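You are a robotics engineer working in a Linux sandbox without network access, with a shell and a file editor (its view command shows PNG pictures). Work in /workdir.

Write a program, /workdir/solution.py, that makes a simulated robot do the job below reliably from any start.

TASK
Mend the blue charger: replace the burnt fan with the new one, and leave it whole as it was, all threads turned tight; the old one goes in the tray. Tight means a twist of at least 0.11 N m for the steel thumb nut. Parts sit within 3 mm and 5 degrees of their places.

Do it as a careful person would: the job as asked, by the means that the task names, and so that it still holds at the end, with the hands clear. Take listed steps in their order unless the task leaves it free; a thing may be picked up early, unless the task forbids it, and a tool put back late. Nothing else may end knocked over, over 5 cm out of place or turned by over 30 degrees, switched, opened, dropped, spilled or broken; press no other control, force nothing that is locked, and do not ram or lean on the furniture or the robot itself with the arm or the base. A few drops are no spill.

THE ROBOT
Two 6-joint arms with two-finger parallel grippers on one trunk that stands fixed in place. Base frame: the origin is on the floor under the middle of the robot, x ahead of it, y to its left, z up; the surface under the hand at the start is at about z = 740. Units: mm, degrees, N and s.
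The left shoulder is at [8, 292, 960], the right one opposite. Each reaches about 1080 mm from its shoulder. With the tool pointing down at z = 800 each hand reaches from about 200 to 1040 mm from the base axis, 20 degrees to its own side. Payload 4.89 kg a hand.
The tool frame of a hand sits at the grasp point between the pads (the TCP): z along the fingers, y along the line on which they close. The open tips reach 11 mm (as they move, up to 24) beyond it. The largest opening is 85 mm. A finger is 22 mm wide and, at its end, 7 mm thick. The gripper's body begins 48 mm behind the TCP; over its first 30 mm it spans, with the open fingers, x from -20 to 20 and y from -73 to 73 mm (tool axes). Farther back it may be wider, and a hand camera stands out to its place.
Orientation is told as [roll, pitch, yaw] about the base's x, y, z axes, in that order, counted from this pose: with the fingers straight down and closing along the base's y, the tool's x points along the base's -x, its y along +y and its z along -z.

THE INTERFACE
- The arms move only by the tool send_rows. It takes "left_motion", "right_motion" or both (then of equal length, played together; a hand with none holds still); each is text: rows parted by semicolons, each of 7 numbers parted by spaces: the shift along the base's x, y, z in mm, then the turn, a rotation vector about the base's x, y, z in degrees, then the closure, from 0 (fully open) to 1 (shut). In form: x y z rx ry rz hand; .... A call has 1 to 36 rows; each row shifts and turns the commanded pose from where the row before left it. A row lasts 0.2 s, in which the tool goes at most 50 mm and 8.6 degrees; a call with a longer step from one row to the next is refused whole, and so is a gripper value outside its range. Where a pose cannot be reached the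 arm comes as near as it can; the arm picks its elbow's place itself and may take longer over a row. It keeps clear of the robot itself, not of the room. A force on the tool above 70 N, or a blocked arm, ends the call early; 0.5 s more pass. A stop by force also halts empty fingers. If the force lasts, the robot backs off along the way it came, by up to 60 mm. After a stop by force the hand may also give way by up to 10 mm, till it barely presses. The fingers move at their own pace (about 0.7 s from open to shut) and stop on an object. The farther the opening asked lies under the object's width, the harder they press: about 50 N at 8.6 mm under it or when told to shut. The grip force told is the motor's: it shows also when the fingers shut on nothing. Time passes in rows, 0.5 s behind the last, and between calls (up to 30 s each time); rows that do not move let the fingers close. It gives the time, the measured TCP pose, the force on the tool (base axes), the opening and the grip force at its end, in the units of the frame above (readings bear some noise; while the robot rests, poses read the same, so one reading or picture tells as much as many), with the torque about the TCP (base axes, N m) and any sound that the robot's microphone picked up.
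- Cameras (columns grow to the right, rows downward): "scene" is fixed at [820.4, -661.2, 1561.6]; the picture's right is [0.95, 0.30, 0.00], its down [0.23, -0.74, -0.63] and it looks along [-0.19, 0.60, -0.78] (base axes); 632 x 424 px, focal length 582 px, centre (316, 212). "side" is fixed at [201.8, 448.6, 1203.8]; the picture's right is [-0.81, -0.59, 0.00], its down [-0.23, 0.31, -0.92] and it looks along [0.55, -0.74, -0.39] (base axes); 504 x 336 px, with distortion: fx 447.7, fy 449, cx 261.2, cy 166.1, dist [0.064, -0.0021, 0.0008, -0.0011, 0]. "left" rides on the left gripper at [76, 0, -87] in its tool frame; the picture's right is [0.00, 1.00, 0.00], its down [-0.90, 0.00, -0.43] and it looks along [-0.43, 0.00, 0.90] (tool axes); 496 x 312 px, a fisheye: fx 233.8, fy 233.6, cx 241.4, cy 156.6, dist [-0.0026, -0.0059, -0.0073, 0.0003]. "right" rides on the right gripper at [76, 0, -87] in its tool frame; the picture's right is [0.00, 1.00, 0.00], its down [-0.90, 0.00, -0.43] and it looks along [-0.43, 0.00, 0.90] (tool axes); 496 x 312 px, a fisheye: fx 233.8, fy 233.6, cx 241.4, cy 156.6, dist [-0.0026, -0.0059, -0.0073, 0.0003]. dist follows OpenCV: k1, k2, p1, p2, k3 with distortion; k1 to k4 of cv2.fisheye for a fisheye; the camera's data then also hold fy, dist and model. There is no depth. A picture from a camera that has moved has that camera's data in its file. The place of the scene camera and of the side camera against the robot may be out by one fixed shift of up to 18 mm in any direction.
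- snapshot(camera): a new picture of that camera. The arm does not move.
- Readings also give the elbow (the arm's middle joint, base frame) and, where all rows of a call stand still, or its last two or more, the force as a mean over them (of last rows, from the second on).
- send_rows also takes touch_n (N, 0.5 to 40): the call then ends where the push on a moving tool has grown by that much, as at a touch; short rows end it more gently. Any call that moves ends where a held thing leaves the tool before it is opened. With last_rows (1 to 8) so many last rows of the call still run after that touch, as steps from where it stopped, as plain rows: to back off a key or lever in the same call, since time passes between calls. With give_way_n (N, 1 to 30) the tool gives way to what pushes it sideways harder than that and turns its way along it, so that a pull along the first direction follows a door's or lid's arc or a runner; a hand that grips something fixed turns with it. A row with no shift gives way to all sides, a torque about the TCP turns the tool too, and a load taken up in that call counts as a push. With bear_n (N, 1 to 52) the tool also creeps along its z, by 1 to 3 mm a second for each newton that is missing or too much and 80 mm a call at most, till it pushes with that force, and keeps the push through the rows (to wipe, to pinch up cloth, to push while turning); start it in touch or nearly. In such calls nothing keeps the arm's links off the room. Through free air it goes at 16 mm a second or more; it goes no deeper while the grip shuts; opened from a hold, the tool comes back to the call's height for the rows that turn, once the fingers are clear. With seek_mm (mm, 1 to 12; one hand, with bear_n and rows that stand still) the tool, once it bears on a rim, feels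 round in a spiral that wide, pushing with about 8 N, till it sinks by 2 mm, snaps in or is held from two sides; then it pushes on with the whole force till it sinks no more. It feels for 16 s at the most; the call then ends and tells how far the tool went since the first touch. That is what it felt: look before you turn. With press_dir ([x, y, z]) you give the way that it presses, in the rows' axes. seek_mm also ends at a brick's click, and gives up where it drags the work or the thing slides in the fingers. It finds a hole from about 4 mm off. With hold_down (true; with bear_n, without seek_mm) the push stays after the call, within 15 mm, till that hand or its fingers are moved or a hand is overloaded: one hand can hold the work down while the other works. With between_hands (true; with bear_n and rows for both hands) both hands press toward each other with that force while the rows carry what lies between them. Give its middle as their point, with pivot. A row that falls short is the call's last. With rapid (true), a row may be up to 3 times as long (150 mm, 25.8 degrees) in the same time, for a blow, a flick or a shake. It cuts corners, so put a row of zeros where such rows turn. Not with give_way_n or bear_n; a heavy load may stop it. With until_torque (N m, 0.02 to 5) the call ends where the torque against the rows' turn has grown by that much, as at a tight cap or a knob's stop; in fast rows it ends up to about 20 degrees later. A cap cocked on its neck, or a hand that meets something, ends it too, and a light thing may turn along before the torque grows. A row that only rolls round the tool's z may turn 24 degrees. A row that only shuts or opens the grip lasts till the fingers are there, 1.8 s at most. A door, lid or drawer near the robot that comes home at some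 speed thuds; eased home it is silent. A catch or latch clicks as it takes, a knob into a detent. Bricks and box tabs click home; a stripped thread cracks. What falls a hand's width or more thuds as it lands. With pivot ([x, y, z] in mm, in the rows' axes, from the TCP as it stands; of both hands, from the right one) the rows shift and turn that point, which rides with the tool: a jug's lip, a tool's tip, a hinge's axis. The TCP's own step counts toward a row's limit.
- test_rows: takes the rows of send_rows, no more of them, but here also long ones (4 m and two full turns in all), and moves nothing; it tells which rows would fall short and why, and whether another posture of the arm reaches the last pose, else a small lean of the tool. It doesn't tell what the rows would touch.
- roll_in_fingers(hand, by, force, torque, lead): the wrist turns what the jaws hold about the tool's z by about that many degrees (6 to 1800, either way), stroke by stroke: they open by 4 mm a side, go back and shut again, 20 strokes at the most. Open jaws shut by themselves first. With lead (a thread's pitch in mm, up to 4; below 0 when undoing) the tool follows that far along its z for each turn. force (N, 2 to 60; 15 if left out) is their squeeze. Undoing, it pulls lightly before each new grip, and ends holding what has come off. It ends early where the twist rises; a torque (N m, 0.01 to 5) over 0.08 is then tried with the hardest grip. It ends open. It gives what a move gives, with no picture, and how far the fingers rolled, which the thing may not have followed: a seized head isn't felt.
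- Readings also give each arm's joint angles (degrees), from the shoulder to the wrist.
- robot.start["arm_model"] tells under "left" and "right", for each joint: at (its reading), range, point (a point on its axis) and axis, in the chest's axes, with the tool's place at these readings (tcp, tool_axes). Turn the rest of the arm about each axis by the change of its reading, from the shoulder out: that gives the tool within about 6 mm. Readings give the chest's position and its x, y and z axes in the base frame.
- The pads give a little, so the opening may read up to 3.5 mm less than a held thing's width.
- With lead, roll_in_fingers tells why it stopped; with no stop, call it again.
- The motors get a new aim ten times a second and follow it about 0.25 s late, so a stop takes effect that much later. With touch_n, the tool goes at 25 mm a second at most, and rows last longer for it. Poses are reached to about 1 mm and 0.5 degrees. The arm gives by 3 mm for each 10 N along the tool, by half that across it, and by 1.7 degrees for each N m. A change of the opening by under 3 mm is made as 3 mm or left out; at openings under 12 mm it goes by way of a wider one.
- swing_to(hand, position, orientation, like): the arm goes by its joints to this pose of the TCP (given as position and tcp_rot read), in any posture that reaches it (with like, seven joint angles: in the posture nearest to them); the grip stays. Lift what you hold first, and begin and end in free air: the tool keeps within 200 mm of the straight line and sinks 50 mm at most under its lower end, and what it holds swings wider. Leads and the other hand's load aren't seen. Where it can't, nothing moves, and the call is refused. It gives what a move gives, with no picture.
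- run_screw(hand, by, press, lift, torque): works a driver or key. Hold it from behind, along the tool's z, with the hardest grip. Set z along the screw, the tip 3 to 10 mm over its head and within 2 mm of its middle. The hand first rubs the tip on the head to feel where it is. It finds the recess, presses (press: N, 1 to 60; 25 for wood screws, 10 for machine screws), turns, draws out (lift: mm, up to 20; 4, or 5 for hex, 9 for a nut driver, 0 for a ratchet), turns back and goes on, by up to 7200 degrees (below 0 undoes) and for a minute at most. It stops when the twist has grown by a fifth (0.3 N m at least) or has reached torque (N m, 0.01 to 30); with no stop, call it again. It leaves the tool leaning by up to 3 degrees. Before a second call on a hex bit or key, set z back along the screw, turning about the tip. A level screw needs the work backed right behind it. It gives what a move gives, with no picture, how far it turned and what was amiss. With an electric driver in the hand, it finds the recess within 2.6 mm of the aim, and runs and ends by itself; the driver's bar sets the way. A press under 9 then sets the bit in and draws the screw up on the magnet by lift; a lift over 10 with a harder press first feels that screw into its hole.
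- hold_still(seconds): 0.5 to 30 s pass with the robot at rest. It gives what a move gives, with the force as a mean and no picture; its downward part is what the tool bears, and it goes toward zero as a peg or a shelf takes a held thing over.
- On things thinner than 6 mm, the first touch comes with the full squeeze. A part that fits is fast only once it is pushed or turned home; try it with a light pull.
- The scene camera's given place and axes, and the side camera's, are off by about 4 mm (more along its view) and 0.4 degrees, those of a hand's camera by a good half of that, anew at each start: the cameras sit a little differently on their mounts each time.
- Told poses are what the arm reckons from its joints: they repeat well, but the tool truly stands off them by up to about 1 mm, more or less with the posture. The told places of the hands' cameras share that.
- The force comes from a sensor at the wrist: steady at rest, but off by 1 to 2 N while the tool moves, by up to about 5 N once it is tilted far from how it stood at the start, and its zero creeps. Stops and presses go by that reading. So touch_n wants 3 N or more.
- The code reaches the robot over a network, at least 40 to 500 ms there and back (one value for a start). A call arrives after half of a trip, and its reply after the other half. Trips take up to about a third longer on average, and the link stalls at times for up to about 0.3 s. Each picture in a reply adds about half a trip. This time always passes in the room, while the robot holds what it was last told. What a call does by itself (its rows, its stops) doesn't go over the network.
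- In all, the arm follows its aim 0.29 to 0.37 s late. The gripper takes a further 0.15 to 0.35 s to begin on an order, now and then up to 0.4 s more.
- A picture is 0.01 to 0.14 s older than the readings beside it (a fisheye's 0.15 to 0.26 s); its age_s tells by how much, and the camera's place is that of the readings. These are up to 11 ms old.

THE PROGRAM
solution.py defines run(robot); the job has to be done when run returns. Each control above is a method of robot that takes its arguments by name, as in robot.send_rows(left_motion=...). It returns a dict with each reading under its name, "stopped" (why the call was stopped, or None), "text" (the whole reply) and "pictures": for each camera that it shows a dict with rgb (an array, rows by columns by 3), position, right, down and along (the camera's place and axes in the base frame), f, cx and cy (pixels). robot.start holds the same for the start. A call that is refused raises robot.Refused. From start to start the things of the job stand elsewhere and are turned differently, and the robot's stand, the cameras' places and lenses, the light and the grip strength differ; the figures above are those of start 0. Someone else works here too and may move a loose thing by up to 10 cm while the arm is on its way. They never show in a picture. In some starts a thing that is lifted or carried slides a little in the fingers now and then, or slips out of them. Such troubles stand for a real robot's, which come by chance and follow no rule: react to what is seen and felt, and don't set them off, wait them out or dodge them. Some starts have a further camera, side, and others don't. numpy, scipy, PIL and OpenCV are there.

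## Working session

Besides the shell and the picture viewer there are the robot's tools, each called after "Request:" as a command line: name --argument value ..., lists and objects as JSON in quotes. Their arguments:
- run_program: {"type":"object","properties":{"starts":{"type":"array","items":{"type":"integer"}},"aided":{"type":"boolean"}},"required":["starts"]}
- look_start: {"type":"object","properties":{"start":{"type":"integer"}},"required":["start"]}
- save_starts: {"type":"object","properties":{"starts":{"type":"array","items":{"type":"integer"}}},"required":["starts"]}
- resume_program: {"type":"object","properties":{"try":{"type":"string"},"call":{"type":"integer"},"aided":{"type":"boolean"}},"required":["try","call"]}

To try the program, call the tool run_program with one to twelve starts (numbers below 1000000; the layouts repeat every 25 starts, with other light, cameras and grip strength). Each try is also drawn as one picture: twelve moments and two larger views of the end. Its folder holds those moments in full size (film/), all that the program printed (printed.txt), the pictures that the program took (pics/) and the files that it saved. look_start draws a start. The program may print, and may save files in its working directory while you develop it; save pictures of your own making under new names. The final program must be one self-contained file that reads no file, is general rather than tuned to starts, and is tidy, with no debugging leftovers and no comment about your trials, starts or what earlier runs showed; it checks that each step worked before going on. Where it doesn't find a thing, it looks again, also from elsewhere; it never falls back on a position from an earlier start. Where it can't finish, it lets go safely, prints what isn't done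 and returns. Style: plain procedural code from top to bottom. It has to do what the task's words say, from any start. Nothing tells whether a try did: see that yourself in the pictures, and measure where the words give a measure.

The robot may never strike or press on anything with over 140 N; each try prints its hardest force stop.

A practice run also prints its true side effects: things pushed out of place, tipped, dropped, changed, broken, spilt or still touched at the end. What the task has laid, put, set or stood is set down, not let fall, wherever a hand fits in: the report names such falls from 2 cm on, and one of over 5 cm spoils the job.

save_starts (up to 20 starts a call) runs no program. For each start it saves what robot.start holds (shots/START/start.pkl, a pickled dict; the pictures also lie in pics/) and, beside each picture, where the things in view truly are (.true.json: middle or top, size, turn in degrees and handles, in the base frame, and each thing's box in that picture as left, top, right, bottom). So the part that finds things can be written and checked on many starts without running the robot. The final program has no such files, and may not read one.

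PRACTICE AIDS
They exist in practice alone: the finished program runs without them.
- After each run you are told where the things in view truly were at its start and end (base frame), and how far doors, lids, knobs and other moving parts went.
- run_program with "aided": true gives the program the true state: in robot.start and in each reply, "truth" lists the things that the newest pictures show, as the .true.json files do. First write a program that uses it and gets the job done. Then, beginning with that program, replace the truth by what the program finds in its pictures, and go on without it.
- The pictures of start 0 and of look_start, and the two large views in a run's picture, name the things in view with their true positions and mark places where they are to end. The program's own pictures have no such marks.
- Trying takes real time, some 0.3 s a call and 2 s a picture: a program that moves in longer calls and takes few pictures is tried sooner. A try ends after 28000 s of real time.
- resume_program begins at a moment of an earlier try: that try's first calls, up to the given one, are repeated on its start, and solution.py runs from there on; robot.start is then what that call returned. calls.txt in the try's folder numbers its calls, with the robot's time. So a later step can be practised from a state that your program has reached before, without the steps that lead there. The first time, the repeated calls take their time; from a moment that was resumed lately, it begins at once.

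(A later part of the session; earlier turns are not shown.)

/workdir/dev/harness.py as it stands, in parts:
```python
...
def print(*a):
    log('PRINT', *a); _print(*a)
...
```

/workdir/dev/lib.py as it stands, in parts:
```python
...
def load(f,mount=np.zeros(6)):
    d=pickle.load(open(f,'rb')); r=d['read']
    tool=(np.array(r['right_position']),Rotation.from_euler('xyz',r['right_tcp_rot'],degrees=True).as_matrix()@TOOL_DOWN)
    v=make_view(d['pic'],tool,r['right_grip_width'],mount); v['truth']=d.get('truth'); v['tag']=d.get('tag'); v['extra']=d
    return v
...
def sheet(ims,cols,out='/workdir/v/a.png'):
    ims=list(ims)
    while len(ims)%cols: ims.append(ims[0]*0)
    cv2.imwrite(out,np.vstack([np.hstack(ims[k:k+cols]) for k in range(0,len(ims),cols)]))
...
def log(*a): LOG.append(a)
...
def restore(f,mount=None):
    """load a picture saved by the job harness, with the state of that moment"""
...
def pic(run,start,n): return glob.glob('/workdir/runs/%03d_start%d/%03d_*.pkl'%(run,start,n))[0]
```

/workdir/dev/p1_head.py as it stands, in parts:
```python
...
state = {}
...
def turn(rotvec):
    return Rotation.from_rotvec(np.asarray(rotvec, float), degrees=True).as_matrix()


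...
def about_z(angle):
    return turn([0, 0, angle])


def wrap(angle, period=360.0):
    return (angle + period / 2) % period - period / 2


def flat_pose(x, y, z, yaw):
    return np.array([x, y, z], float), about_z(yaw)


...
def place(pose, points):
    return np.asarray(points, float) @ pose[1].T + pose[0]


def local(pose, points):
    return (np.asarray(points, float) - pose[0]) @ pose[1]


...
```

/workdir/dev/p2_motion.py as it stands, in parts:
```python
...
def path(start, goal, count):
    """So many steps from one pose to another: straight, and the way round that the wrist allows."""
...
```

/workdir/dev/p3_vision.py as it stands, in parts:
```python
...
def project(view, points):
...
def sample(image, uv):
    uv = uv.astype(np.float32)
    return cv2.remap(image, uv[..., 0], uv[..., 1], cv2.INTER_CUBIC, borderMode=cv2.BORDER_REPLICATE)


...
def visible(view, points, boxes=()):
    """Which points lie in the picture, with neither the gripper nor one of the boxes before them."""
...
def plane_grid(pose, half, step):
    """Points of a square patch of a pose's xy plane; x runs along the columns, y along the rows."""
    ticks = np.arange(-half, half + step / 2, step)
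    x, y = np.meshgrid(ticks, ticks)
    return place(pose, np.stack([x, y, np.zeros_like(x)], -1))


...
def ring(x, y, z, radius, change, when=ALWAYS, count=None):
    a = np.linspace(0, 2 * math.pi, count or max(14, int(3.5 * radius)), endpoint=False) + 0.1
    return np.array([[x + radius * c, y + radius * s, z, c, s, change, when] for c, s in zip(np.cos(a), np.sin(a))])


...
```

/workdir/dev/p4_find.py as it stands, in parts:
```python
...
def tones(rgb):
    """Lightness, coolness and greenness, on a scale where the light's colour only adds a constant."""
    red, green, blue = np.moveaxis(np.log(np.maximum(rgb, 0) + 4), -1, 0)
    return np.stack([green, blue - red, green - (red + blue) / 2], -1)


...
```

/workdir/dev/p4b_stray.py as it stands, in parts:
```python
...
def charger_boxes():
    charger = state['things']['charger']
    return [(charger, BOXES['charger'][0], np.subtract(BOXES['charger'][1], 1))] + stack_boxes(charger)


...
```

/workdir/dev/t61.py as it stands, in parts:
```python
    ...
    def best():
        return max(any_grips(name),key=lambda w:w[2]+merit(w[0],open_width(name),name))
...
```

View /workdir/v/a.png

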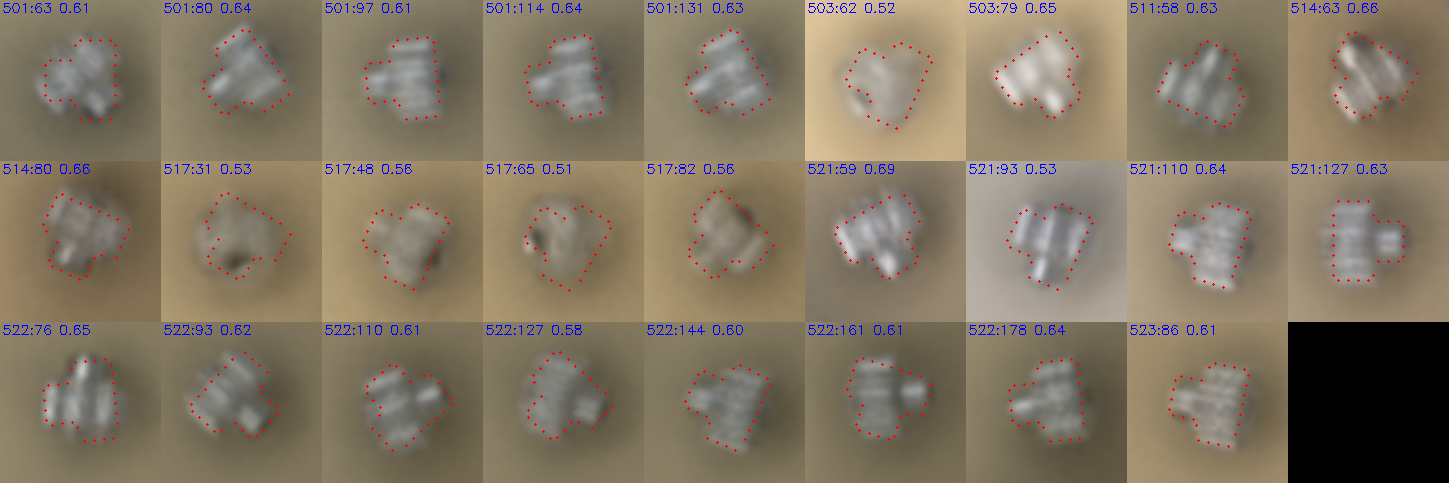

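```bash
cd /workdir/dev; cat e13.py; grep -E ' T |stances' ../runs/042_start411/log.txt | cut -c1-220 | head -24; python3 - <<'E'
from lib import *
v=restore(pic(42,411,63)); print([t for t in v['truth'] if 'nut' in str(t)] if isinstance(v['truth'],list) else v['truth'])
E
grep -c 'nut stances' ../runs/0[34]*/log.txt | grep -v ':0'
```

```text
import random
def nut_truth(robot, cams=('right', 'scene')):
    for cam in cams:
        t = robot.snapshot(camera=cam).get('truth') or []
        _calls[0] += 1
        for x in (t['things'] if isinstance(t, dict) else t):
            if 'thumb nut' in x['name'] and math.dist(x['centre'][:2], seat('nut 2')[0][:2]) > 3:
                return x['centre'], x['tilt']
_release = release
def release(robot):
    if not state.get('watch'): return _release(robot)
    look(robot)
    log('T touch', nut_truth(robot), state['hand'], state['reply']['right_force'])
    _release(robot)
    look(robot)
    log('T open', nut_truth(robot))
_any = any_grips
def mend(robot):
    global GAP_THEN, any_grips
    rng = random.Random(int(1000 * abs(state['mount'][0])))
    unscrew(robot, 'nut 1')
    park(robot, 'nut 1')
    state['astray'].add('nut 1')
    pose = state['things']['nut 1']
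    for cycle in range(22):
        try:
            upright = tilt_of(pose) < 4
            GAP_THEN = rng.choice([-1, 0.7])
            any_grips = (lambda name: (w for w in _any(name) if stance(w[1])[0] == 90)) if upright else _any
            state['things']['nut 1'] = pose
            state['tried'] = []
            fetch(robot, 'nut 1')
            state['watch'] = stance(state['grip'])[0] == 0
            if state['watch']:
                look(robot)
                log('T held', GAP_THEN, nut_truth(robot), compose(state['hand'], state['grip']), tilt_of(compose(state['hand'], state['grip'])))
            state['bare'] = bare0.copy() if cycle else state['bare']
            if not cycle: bare0 = state['bare'].copy()
            park(robot, 'nut 1')
        except Failed as e:
            log('T failed', e); recover(robot, 'nut 1')
            if state['held']: park(robot, 'nut 1')
        t = nut_truth(robot)
        log('T end', state.get('watch'), t)
        if t is None or t[0][2] < 700: return
        if t[1] < 3:
            pose = flat_pose(*t[0][:2], MAT_Z, 0)
        else:
            pose = nut_at(robot, on_ground(np.array([t[0]], float))[0] + [rng.uniform(-1, 1), rng.uniform(-1, 1), 0])
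            if pose is None: return
            log('T seen', place(pose, [0, 0, 7]), pose[1][:, 2])
 210s c91 p14 T end False ([764.0, -186.0, 750.0], 90)
 235s c109 p22 nut stances (763.3 -187.1 742.0 | 24.0) 0.65
 235s c109 p22 T seen [ 763.26 -187.12  750.  ] [0.91 0.41 0.  ]
 277s c127 p22 T end False ([768.0, -173.0, 749.0], 90)
 304s c145 p30 nut stances (767.7 -172.4 742.0 | -54.0) 0.68
 304s c145 p30 T seen [ 767.66 -172.35  750.  ] [ 0.59 -0.81  0.  ]
 329s c156 p31 T held -1 ([768.0, -172.0, 920.0], 90) (763.1 -166.8 921.6 | -1.5) 90.00
 349s c162 p32 T touch ([760.0, -179.0, 750.0], 6) (762.4 -195.7 762.6 | -80.9) [1.7, 1.2, 2.1]
 351s c165 p33 T open ([760.0, -180.0, 749.0], 0)
 354s c167 p33 T end True ([760.0, -180.0, 749.0], 0)
 400s c187 p33 T end False ([757.0, -187.0, 750.0], 90)
 425s c205 p41 nut stances (757.7 -186.8 742.0 | -84.0) 0.66
 425s c205 p41 T seen [ 757.75 -186.8   750.  ] [ 0.1  -0.99  0.  ]
 445s c216 p42 T held 0.70 ([757.0, -187.0, 922.0], 90) (756.6 -179.9 921.3 | -127.2) 89.80
 465s c222 p43 T touch ([760.0, -180.0, 750.0], 8) (762.3 -196.0 762.4 | -81.6) [1.0, 0.8, 2.8]
 467s c225 p44 T open ([760.0, -181.0, 749.0], 0)
 470s c227 p44 T end True ([760.0, -181.0, 749.0], 0)
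 516s c247 p44 T end False ([761.0, -186.0, 749.0], 90)
 541s c265 p52 nut stances (761.3 -185.3 742.0 | -90.0) 0.68
 541s c265 p52 T seen [ 761.33 -185.34  750.  ] [ 0. -1.  0.]
 562s c276 p53 T held -1 ([761.0, -184.0, 921.0], 90) (761.1 -178.4 921.9 | -180.0) 90.00
 582s c282 p54 T touch ([760.0, -179.0, 749.0], 8) (762.2 -196.1 762.7 | -81.7) [1.4, 1.0, 2.8]
 584s c285 p55 T open ([760.0, -180.0, 749.0], 0)
 587s c287 p55 T end True ([760.0, -180.0, 749.0], 0)
[{'name': 'steel thumb nut', 'centre': [746.0, -179.0, 749.0], 'size': [16.0, 16.0, 14.0], 'yaw': 121.0, 'tilt': 90, 'foot_top_z': [740.0, 759.0]}, {'name': 'steel thumb nut', 'centre': [859.0, -95.0, 848.0], 'size': [16.0, 16.0, 14.0], 'yaw': -118.0, 'tilt': 0, 'foot_top_z': [841.0, 855.0]}]
../runs/033_start100/log.txt:2
../runs/033_start203/log.txt:1
../runs/034_start315/log.txt:1
../runs/035_start307/log.txt:1
../runs/038_start319/log.txt:20
../runs/039_start404/log.txt:7
../runs/039_start406/log.txt:2
../runs/039_start409/log.txt:2
../runs/041_start401/log.txt:6
../runs/041_start402/log.txt:16
../runs/041_start403/log.txt:5
../runs/041_start415/log.txt:1
../runs/041_start416/log.txt:3
../runs/041_start417/log.txt:7
../runs/042_start404/log.txt:12
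../runs/042_start411/log.txt:14
../runs/042_start413/log.txt:1
../runs/043_start501/log.txt:6
../runs/043_start503/log.txt:3
../runs/043_start511/log.txt:2
../runs/045_start514/log.txt:3
../runs/045_start517/log.txt:5
../runs/045_start521/log.txt:6
../runs/045_start522/log.txt:9
../runs/045_start523/log.txt:2
```

```bash
cd /workdir/dev; cat > t63.py <<'E'
from lib import *
import re,sys,pickle
# cache of all close looks at a nut: views, spot, truth
def collect():
    out=[]
    for d in sorted(glob.glob('/workdir/runs/0[34]*_start*')):
        run,s=int(d.split('/')[-1][:3]),int(d.split('start')[-1])
        if run<39 or not os.path.exists(d+'/log.txt'): continue
        spot=None
        for l in open(d+'/log.txt'):
            if 'nut stances' in l:
                n=int(l.split()[2][1:]); m=re.findall(r'\(([-\d.]+) ([-\d.]+) ([-\d.]+) \| ([-\d.]+)\) ([\d.]+)',l)
                fs=[pic(run,s,k) for k in range(n-7,n+1)]
                if not all('circle' in f for f in fs): continue
                vs=[restore(f) for f in fs]
                hands=np.array([v['tool'][0] for v in vs]); spot=np.r_[np.median(hands[:,:2],0),float(m[0][2])]
                keep=np.linalg.norm(hands[:,:2]-spot[:2],axis=1)<3
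                t=[x for v in vs for x in (v['truth'] or []) if 'thumb nut' in x['name'] and math.dist(x['centre'][:2],spot[:2])<15]
                out.append(dict(key='%d:%d'%(s,n),run=run,s=s,files=[f for f,k in zip(fs,keep) if k],spot=spot,old=[tuple(map(float,x)) for x in m],truth=t[-1] if t else None))
    return out
if __name__=='__main__':
    cs=collect(); pickle.dump(cs,open('/tmp/nutcases.pkl','wb')); print(len(cs),sum(c['truth'] is not None for c in cs))
    ims=[]
    for key in ['517:48','522:76','521:93','503:62','521:59','514:63']:
        c=[c for c in cs if c['key']==key][0]
        vs=[restore(f) for f in c['files']]
        g=plane_grid(flat_pose(*c['spot'][:2],c['spot'][2]+8,0),18,0.25)
        o=[sample(v['rgb'],project(v,g)) for v in vs]
        row=[np.clip(x[...,::-1]*1.3,0,255) for x in o[::2]]
        t=[tones(sample(v['soft'],project(v,g))) for v in vs]; t=[x-np.median(x,(0,1)) for x in t]
        row+=[np.dstack([np.clip(128+x[...,1]*330,0,255)]*3) for x in t[::2]]
        m=np.mean(t,0)
        row+=[np.dstack([np.clip(128+m[...,k]*w,0,255)]*3) for k,w in enumerate((200,330,1000))]
        ims+=[np.ascontiguousarray(r.astype(np.uint8)) for r in row]
    sheet(ims,11)
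E
python3 t63.py
```

```text
112 74
```

View /workdir/v/a.png

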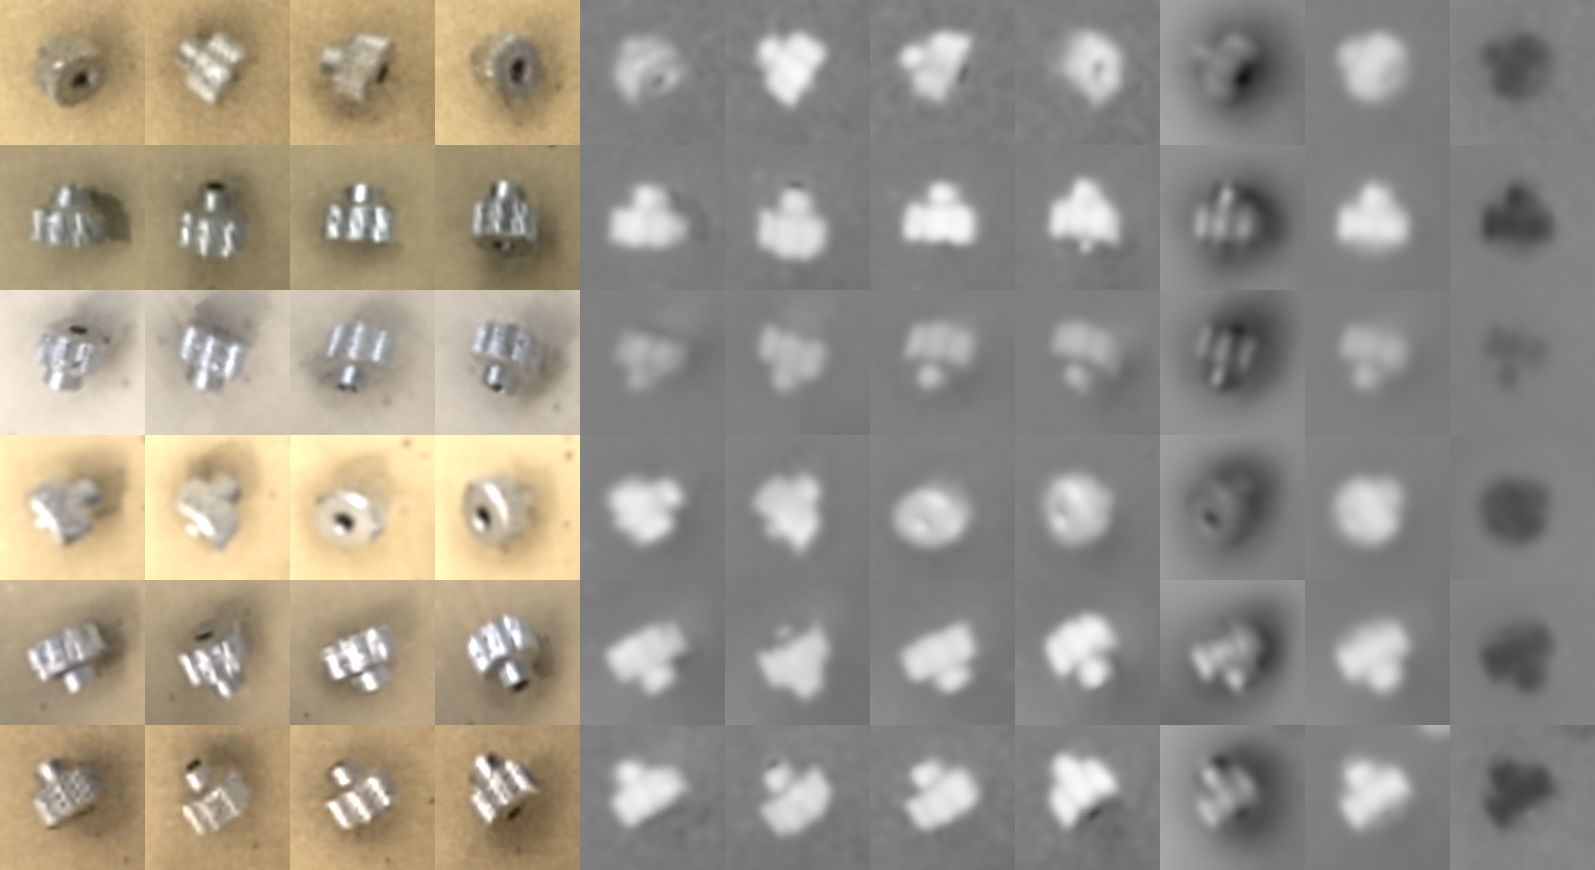

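```bash
cd /workdir/dev; cat > t64.py <<'E'
from lib import *
import pickle,sys,time
W=float(sys.argv[1]) if len(sys.argv)>1 else 0.5
def nut_pose(spot, tilt, yaw):
    """The pose of a nut that rests with its middle over a spot."""
    axes = about_z(yaw) @ turn([0, tilt, 0])
    rims = np.vstack([ring(0, 0, z, r, 0, count=32)[:, :3] for z, r in ((0, 4), (6, 8), (14, 8))])
    return spot - np.r_[7 * axes[:2, 2], (rims @ axes[2]).min()], axes
CIRCLE=ring(0,0,0,1,0,count=16)[:,:3]
def sketch(view, pose, middle, solids):
    image, eye = np.zeros((57, 57), np.uint8), view['pose'][0] - middle
    for radius, *levels in solids:
        rays = place(pose, np.vstack([radius * CIRCLE + (0, 0, z) for z in levels])) - middle - eye
        cells = 28 + 2 * (eye - rays * eye[2] / rays[:, 2:])[:, :2]
        cv2.fillConvexPoly(image, cv2.convexHull(np.int32(16 * cells)), 255, cv2.LINE_8, 4)
    return cv2.GaussianBlur(image.astype(np.float32), (0, 0), 1.5)
def fit_nut(views, spot):
    middle = spot + (0, 0, 8)
    grid = plane_grid(flat_pose(*middle, 0), 21, 0.5)
    views = [view for view in views if visible(view, grid[24:61:6, 24:61:6], charger_boxes()).mean() > 0.8]
    seen = [np.float32(tones(sample(view['soft'], project(view, grid))) - state['mat']) for view in views]
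    greys = [np.clip(np.minimum(t[..., 1], 1.0 - t[..., 1]), 0, 1) for t in seen]
    out=[]
    for tilt, yaw in [(0, 0), (180, 0), *itertools.product((56, 90), range(0, 360, 6))]:
        pose, a, b = nut_pose(spot, tilt, yaw), 0, 0
        for view, t, grey in zip(views, seen, greys):
            body = sketch(view, pose, middle, ((7.9, 6, 14), (4, 0, 6)))
            z = 14 * (local(pose, view['pose'][0])[2] > 7)
            mouth = sketch(view, pose, middle, [(2.25, z)]); rim = sketch(view, pose, middle, [(4.5, z)])
            a = a + cv2.matchTemplate(grey, body, cv2.TM_CCOEFF_NORMED)
            k = rim * mouth.sum() / rim.sum() - mouth
            b = b + np.tanh(cv2.matchTemplate(np.ascontiguousarray(t[..., 0]), k / 255 / 64, cv2.TM_CCORR) / 0.2)
        sc = (a + W * b) / len(views)
        c = np.unravel_index(sc.argmax(), sc.shape)
        out.append((float(sc[c]), tilt, yaw, (np.array(c[::-1]) - 14) / 2, a[c]/len(views), b[c]/len(views)))
    return out, views
if __name__=='__main__':
    cs=pickle.load(open('/tmp/nutcases.pkl','rb')); ims=[]; res=[]
    for c in cs:
        vs=[restore(f) for f in c['files']]
        t0=time.time(); out,vs=fit_nut(vs,c['spot']); best=max(out,key=lambda o:o[0])
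        per={t:max(o[0] for o in out if o[1]==t) for t in (0,56,90,180)}
        other=max([o[0] for o in out if o[1]!=best[1] or abs(wrap(o[2]-best[2]))>40])
        xy=c['spot'][:2]+best[3]; tr=c['truth']
        bad=tr and abs(tr['tilt']-best[1])>12
        res.append((c['key'],best,per,other,tr))
        if bad or best[0]-other<0.05 or best[4]<0.7 or '-v' in sys.argv:
            print(c['key'],len(vs),'z%.0f'%c['spot'][2],best[1:3],'%.2f a%.2f b%.2f'%(best[0],best[4],best[5]),'margin %.2f'%(best[0]-other),np.array(list(per.values())),tr and (tr['tilt'],tr['yaw'],xy-tr['centre'][:2]),'BAD' if bad else '','%.1fs'%(time.time()-t0))
        pose=nut_pose(np.r_[xy,c['spot'][2]],*best[1:3]); mid=c['spot']+(0,0,8)
        g=plane_grid(flat_pose(*mid,0),14,0.25); v=vs[len(vs)//2]
        im=np.ascontiguousarray(np.clip(sample(v['rgb'],project(v,g))[...,::-1]*1.2,0,255).astype(np.uint8))
        m=cv2.resize(sketch(v,pose,mid,((7.9,6,14),(4,0,6))),(113,113))>128
        cv2.drawContours(im,cv2.findContours(m.astype(np.uint8),cv2.RETR_EXTERNAL,cv2.CHAIN_APPROX_NONE)[0],-1,(0,0,255),1)
        cv2.putText(im,'%s %d'%(c['key'],best[1]),(2,11),0,0.4,(255,0,0),1); ims.append(im)
    sheet(ims,16)
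    e=np.array([np.r_[c['spot'][:2]+r[1][3]-c['truth']['centre'][:2]] for c,r in zip(cs,res) if c['truth']])
    print('pos err',np.percentile(np.linalg.norm(e,axis=1),[50,90,100]),'margins',np.percentile([r[1][0]-r[3] for r in res],[0,10,50]))
E
time python3 t64.py 0.3
```

```text
404:49 8 z742 (180, 0) 1.19 a0.91 b0.92 margin 0.03 [1.16 0.92 0.91 1.19] (180, 158.0, array([ 0.2 , -1.05]))  1.0s
404:66 8 z742 (90, 102) 0.92 a0.91 b0.06 margin 0.02 [0.83 0.91 0.92 0.77] (90, 10.0, array([ 0.4 , -1.95]))  1.0s
404:132 6 z742 (180, 0) 1.01 a0.77 b0.79 margin 0.01 [0.99 0.82 0.81 1.01] (180, -122.0, array([ 0.4, -0.7]))  0.8s
406:29 8 z742 (56, 186) 0.37 a0.38 b-0.02 margin 0.02 [0.19 0.37 0.35 0.26] None  1.1s
406:45 8 z742 (180, 0) 0.45 a0.45 b-0.00 margin 0.02 [0.34 0.43 0.4  0.45] None  1.1s
401:110 8 z742 (90, 240) 0.92 a0.93 b-0.02 margin 0.00 [0.86 0.92 0.92 0.79] (90, -31.0, array([-0.45,  0.75]))  1.0s
401:144 8 z742 (90, 354) 0.95 a0.91 b0.15 margin 0.04 [0.8  0.91 0.95 0.73] (90, -97.0, array([-0.6 ,  0.35]))  1.0s
401:161 8 z742 (90, 348) 0.95 a0.91 b0.14 margin 0.04 [0.81 0.91 0.95 0.74] (90, -104.0, array([-0.15, -0.15]))  1.0s
401:178 8 z742 (90, 336) 0.96 a0.92 b0.15 margin 0.05 [0.84 0.91 0.96 0.76] (90, -115.0, array([-0.4 ,  0.75]))  1.0s
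402:126 8 z742 (90, 24) 0.94 a0.91 b0.13 margin 0.05 [0.83 0.9  0.94 0.75] (90, 113.0, array([-0.65, -0.9 ]))  1.0s
402:161 8 z742 (180, 0) 1.20 a0.91 b0.97 margin 0.03 [1.17 0.94 0.92 1.2 ] (180, 72.0, array([-0.05, -0.6 ]))  1.1s
402:178 8 z742 (56, 204) 0.93 a0.86 b0.24 margin 0.01 [0.86 0.93 0.92 0.77] (90, -8.0, array([0.75, 0.55])) BAD 1.0s
402:195 8 z742 (180, 0) 1.20 a0.91 b0.96 margin 0.03 [1.17 0.94 0.92 1.2 ] (180, -115.0, array([-0.55, -1.  ]))  1.0s
402:212 8 z742 (90, 282) 0.92 a0.92 b0.02 margin 0.01 [0.85 0.91 0.92 0.76] (90, -169.0, array([-0.65, -0.05]))  1.0s
402:252 8 z742 (180, 0) 1.19 a0.90 b0.97 margin 0.02 [1.16 0.95 0.91 1.19] (180, 104.0, array([-0.3, -0.7]))  1.1s
402:269 8 z742 (90, 102) 0.96 a0.92 b0.13 margin 0.03 [0.86 0.92 0.96 0.77] (90, -171.0, array([-1. , -0.7]))  1.0s
402:286 8 z742 (90, 192) 0.95 a0.91 b0.14 margin 0.02 [0.85 0.93 0.95 0.77] (90, -73.0, array([ 0.6, -0.9]))  1.0s
402:303 8 z742 (90, 192) 0.93 a0.90 b0.11 margin 0.02 [0.85 0.91 0.93 0.77] (90, -73.0, array([ 0.6, -0.6]))  1.1s
402:320 8 z742 (90, 24) 0.94 a0.90 b0.12 margin 0.03 [0.81 0.9  0.94 0.74] (90, 113.0, array([-0.4 , -0.45]))  1.0s
402:337 8 z742 (90, 48) 0.93 a0.90 b0.12 margin 0.02 [0.81 0.91 0.93 0.72] (90, 137.0, array([ 0. , -1.1]))  1.1s
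403:30 8 z742 (90, 18) 0.94 a0.91 b0.11 margin 0.04 [0.81 0.89 0.94 0.73] (90, -73.0, array([0.05, 0.5 ]))  1.0s
403:47 8 z742 (90, 324) 0.93 a0.90 b0.12 margin 0.03 [0.82 0.9  0.93 0.75] (90, -128.0, array([-0.8 ,  0.05]))  1.0s
403:84 8 z742 (90, 96) 0.94 a0.91 b0.11 margin 0.00 [0.86 0.94 0.94 0.77] (90, 7.0, array([-0.4 , -0.35]))  1.0s
417:210 8 z742 (180, 0) 1.20 a0.91 b0.95 margin 0.03 [1.17 0.94 0.93 1.2 ] (180, 88.0, array([-0.2 , -0.25]))  1.0s
417:227 8 z742 (90, 96) 0.92 a0.90 b0.06 margin 0.00 [0.85 0.91 0.92 0.75] (90, 6.0, array([-0.35, -0.7 ]))  1.1s
417:244 8 z742 (56, 48) 0.93 a0.86 b0.24 margin 0.00 [0.84 0.93 0.93 0.76] (90, 90.0, array([-2.4 , -1.05])) BAD 1.0s
404:22 8 z742 (90, 276) 0.93 a0.90 b0.08 margin 0.03 [0.81 0.9  0.93 0.75] (90, 9.0, array([ 0.65, -0.3 ]))  1.0s
404:33 8 z742 (90, 276) 0.92 a0.90 b0.08 margin 0.02 [0.83 0.89 0.92 0.75] (90, 8.0, array([ 0.3, -0.9]))  1.0s
404:41 8 z742 (90, 318) 0.94 a0.90 b0.10 margin 0.04 [0.82 0.89 0.94 0.75] (90, 49.0, array([ 0.2 , -0.75]))  1.1s
404:52 8 z742 (90, 282) 0.92 a0.90 b0.07 margin 0.02 [0.81 0.9  0.92 0.74] (90, -172.0, array([-0.2, -0.2]))  1.0s
404:63 8 z742 (90, 276) 0.93 a0.90 b0.10 margin 0.04 [0.81 0.89 0.93 0.75] (90, 8.0, array([ 0.3, -0.8]))  1.0s
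404:74 8 z742 (90, 270) 0.93 a0.89 b0.13 margin 0.03 [0.82 0.89 0.93 0.74] (90, 7.0, array([ 0.55, -0.7 ]))  1.1s
404:82 8 z742 (90, 318) 0.94 a0.92 b0.07 margin 0.02 [0.81 0.91 0.94 0.76] (90, 47.0, array([ 0.55, -1.5 ]))  1.1s
404:93 8 z742 (90, 276) 0.93 a0.91 b0.09 margin 0.03 [0.84 0.9  0.93 0.77] (90, -172.0, array([-0.2 , -0.55]))  1.1s
404:104 8 z742 (90, 276) 0.93 a0.90 b0.09 margin 0.03 [0.85 0.9  0.93 0.77] (90, -172.0, array([ 0.5, -0.4]))  1.1s
404:115 8 z742 (90, 276) 0.92 a0.90 b0.08 margin 0.02 [0.84 0.9  0.92 0.77] (90, 9.0, array([ 0.65, -1.1 ]))  1.1s
404:126 8 z742 (90, 312) 0.93 a0.91 b0.07 margin 0.02 [0.81 0.9  0.93 0.76] (90, -139.0, array([-0.3 , -1.05]))  1.2s
404:137 8 z742 (90, 282) 0.92 a0.91 b0.05 margin 0.02 [0.84 0.91 0.92 0.77] (90, -172.0, array([ 0.  , -0.85]))  1.1s
411:22 8 z742 (90, 270) 0.94 a0.91 b0.12 margin 0.01 [0.84 0.93 0.94 0.74] (90, 6.0, array([ 0.4, -0.4]))  1.4s
411:30 8 z742 (90, 306) 0.94 a0.91 b0.11 margin 0.03 [0.82 0.91 0.94 0.76] (90, 38.0, array([-0.05,  0.1 ]))  1.3s
411:41 8 z742 (90, 282) 0.93 a0.91 b0.05 margin 0.00 [0.83 0.92 0.93 0.75] (90, -173.0, array([ 0.2, -0.1]))  1.1s
411:52 8 z742 (90, 282) 0.94 a0.91 b0.07 margin 0.02 [0.83 0.92 0.94 0.77] (90, 8.0, array([-0.5,  0.2]))  1.1s
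411:63 8 z742 (90, 210) 0.95 a0.91 b0.12 margin 0.00 [0.83 0.95 0.95 0.77] (90, 121.0, array([ 1.35, -0.75]))  1.1s
411:74 8 z742 (90, 6) 0.95 a0.90 b0.16 margin 0.05 [0.8  0.9  0.95 0.72] (90, -82.0, array([ 0.5 , -0.35]))  1.1s
411:90 8 z742 (90, 60) 0.95 a0.91 b0.14 margin 0.03 [0.81 0.93 0.95 0.74] (90, -30.0, array([-0.6, -0.3]))  1.1s
411:101 8 z742 (56, 54) 0.95 a0.87 b0.29 margin 0.00 [0.85 0.95 0.94 0.77] (90, -84.0, array([-1.1, -1.4])) BAD 1.3s
411:112 8 z742 (90, 276) 0.94 a0.92 b0.09 margin 0.01 [0.83 0.93 0.94 0.76] (90, -172.0, array([0. , 0.3]))  1.1s
411:123 8 z742 (90, 276) 0.95 a0.91 b0.11 margin 0.02 [0.83 0.93 0.95 0.76] (90, 8.0, array([ 0.2, -0.3]))  1.0s
411:134 8 z742 (56, 60) 0.96 a0.88 b0.27 margin 0.01 [0.87 0.96 0.94 0.79] (90, 99.0, array([-1.3, -1.8])) BAD 1.1s
411:145 8 z742 (90, 276) 0.94 a0.91 b0.11 margin 0.03 [0.82 0.91 0.94 0.75] (90, -171.0, array([ 0.15, -0.3 ]))  1.1s
411:156 8 z742 (56, 54) 0.93 a0.85 b0.25 margin 0.01 [0.83 0.93 0.92 0.75] (90, 8.0, array([-0.7, -3.1])) BAD 1.2s
413:22 8 z742 (90, 282) 0.92 a0.90 b0.06 margin 0.01 [0.83 0.91 0.92 0.75] (90, -169.0, array([-1.35,  0.6 ]))  1.1s
501:63 8 z742 (56, 96) 0.93 a0.86 b0.24 margin 0.00 [0.85 0.93 0.93 0.76] None  1.0s
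501:80 8 z742 (90, 324) 0.95 a0.90 b0.15 margin 0.03 [0.82 0.92 0.95 0.74] None  1.0s
501:97 8 z742 (90, 354) 0.94 a0.90 b0.16 margin 0.04 [0.8  0.91 0.94 0.72] None  1.1s
501:114 8 z742 (90, 348) 0.95 a0.91 b0.13 margin 0.02 [0.81 0.93 0.95 0.75] None  1.1s
501:131 8 z742 (90, 330) 0.95 a0.90 b0.16 margin 0.04 [0.81 0.91 0.95 0.74] None  1.1s
503:79 8 z742 (90, 234) 0.93 a0.91 b0.07 margin 0.00 [0.86 0.92 0.93 0.77] None  1.1s
511:58 8 z742 (90, 114) 0.92 a0.90 b0.07 margin 0.01 [0.84 0.91 0.92 0.75] None  1.1s
514:63 8 z742 (90, 54) 0.94 a0.89 b0.15 margin 0.03 [0.81 0.91 0.94 0.73] None  1.0s
521:59 8 z742 (56, 114) 0.95 a0.87 b0.26 margin 0.00 [0.85 0.95 0.95 0.76] None  1.1s
521:93 8 z742 (90, 282) 0.90 a0.87 b0.09 margin 0.02 [0.79 0.88 0.9  0.78] None  1.0s
521:110 8 z742 (90, 12) 0.96 a0.92 b0.15 margin 0.04 [0.81 0.92 0.96 0.75] None  1.1s
521:127 8 z742 (90, 174) 0.94 a0.91 b0.10 margin 0.00 [0.85 0.94 0.94 0.78] None  1.0s
522:59 8 z742 (180, 0) 1.20 a0.91 b0.95 margin 0.05 [1.15 0.97 0.92 1.2 ] None  1.1s
522:76 8 z742 (90, 96) 0.95 a0.91 b0.11 margin 0.01 [0.87 0.93 0.95 0.79] None  1.1s
522:93 8 z742 (90, 222) 0.95 a0.92 b0.11 margin 0.02 [0.85 0.93 0.95 0.77] None  1.0s
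522:110 8 z742 (90, 162) 0.94 a0.91 b0.09 margin 0.01 [0.83 0.93 0.94 0.75] None  1.0s
522:127 8 z742 (90, 198) 0.95 a0.92 b0.11 margin 0.02 [0.86 0.93 0.95 0.79] None  1.0s
522:144 8 z742 (90, 12) 0.94 a0.90 b0.13 margin 0.02 [0.82 0.92 0.94 0.76] None  1.0s
522:161 8 z742 (56, 42) 0.97 a0.88 b0.29 margin 0.01 [0.85 0.97 0.95 0.78] None  1.1s
522:178 8 z742 (90, 348) 0.92 a0.88 b0.11 margin 0.05 [0.78 0.87 0.92 0.7 ] None  1.1s
pos err [0.78 1.52 3.18] margins [0.   0.01 0.03]
real	2m5.656s
user	2m5.329s
sys	0m0.364s
```

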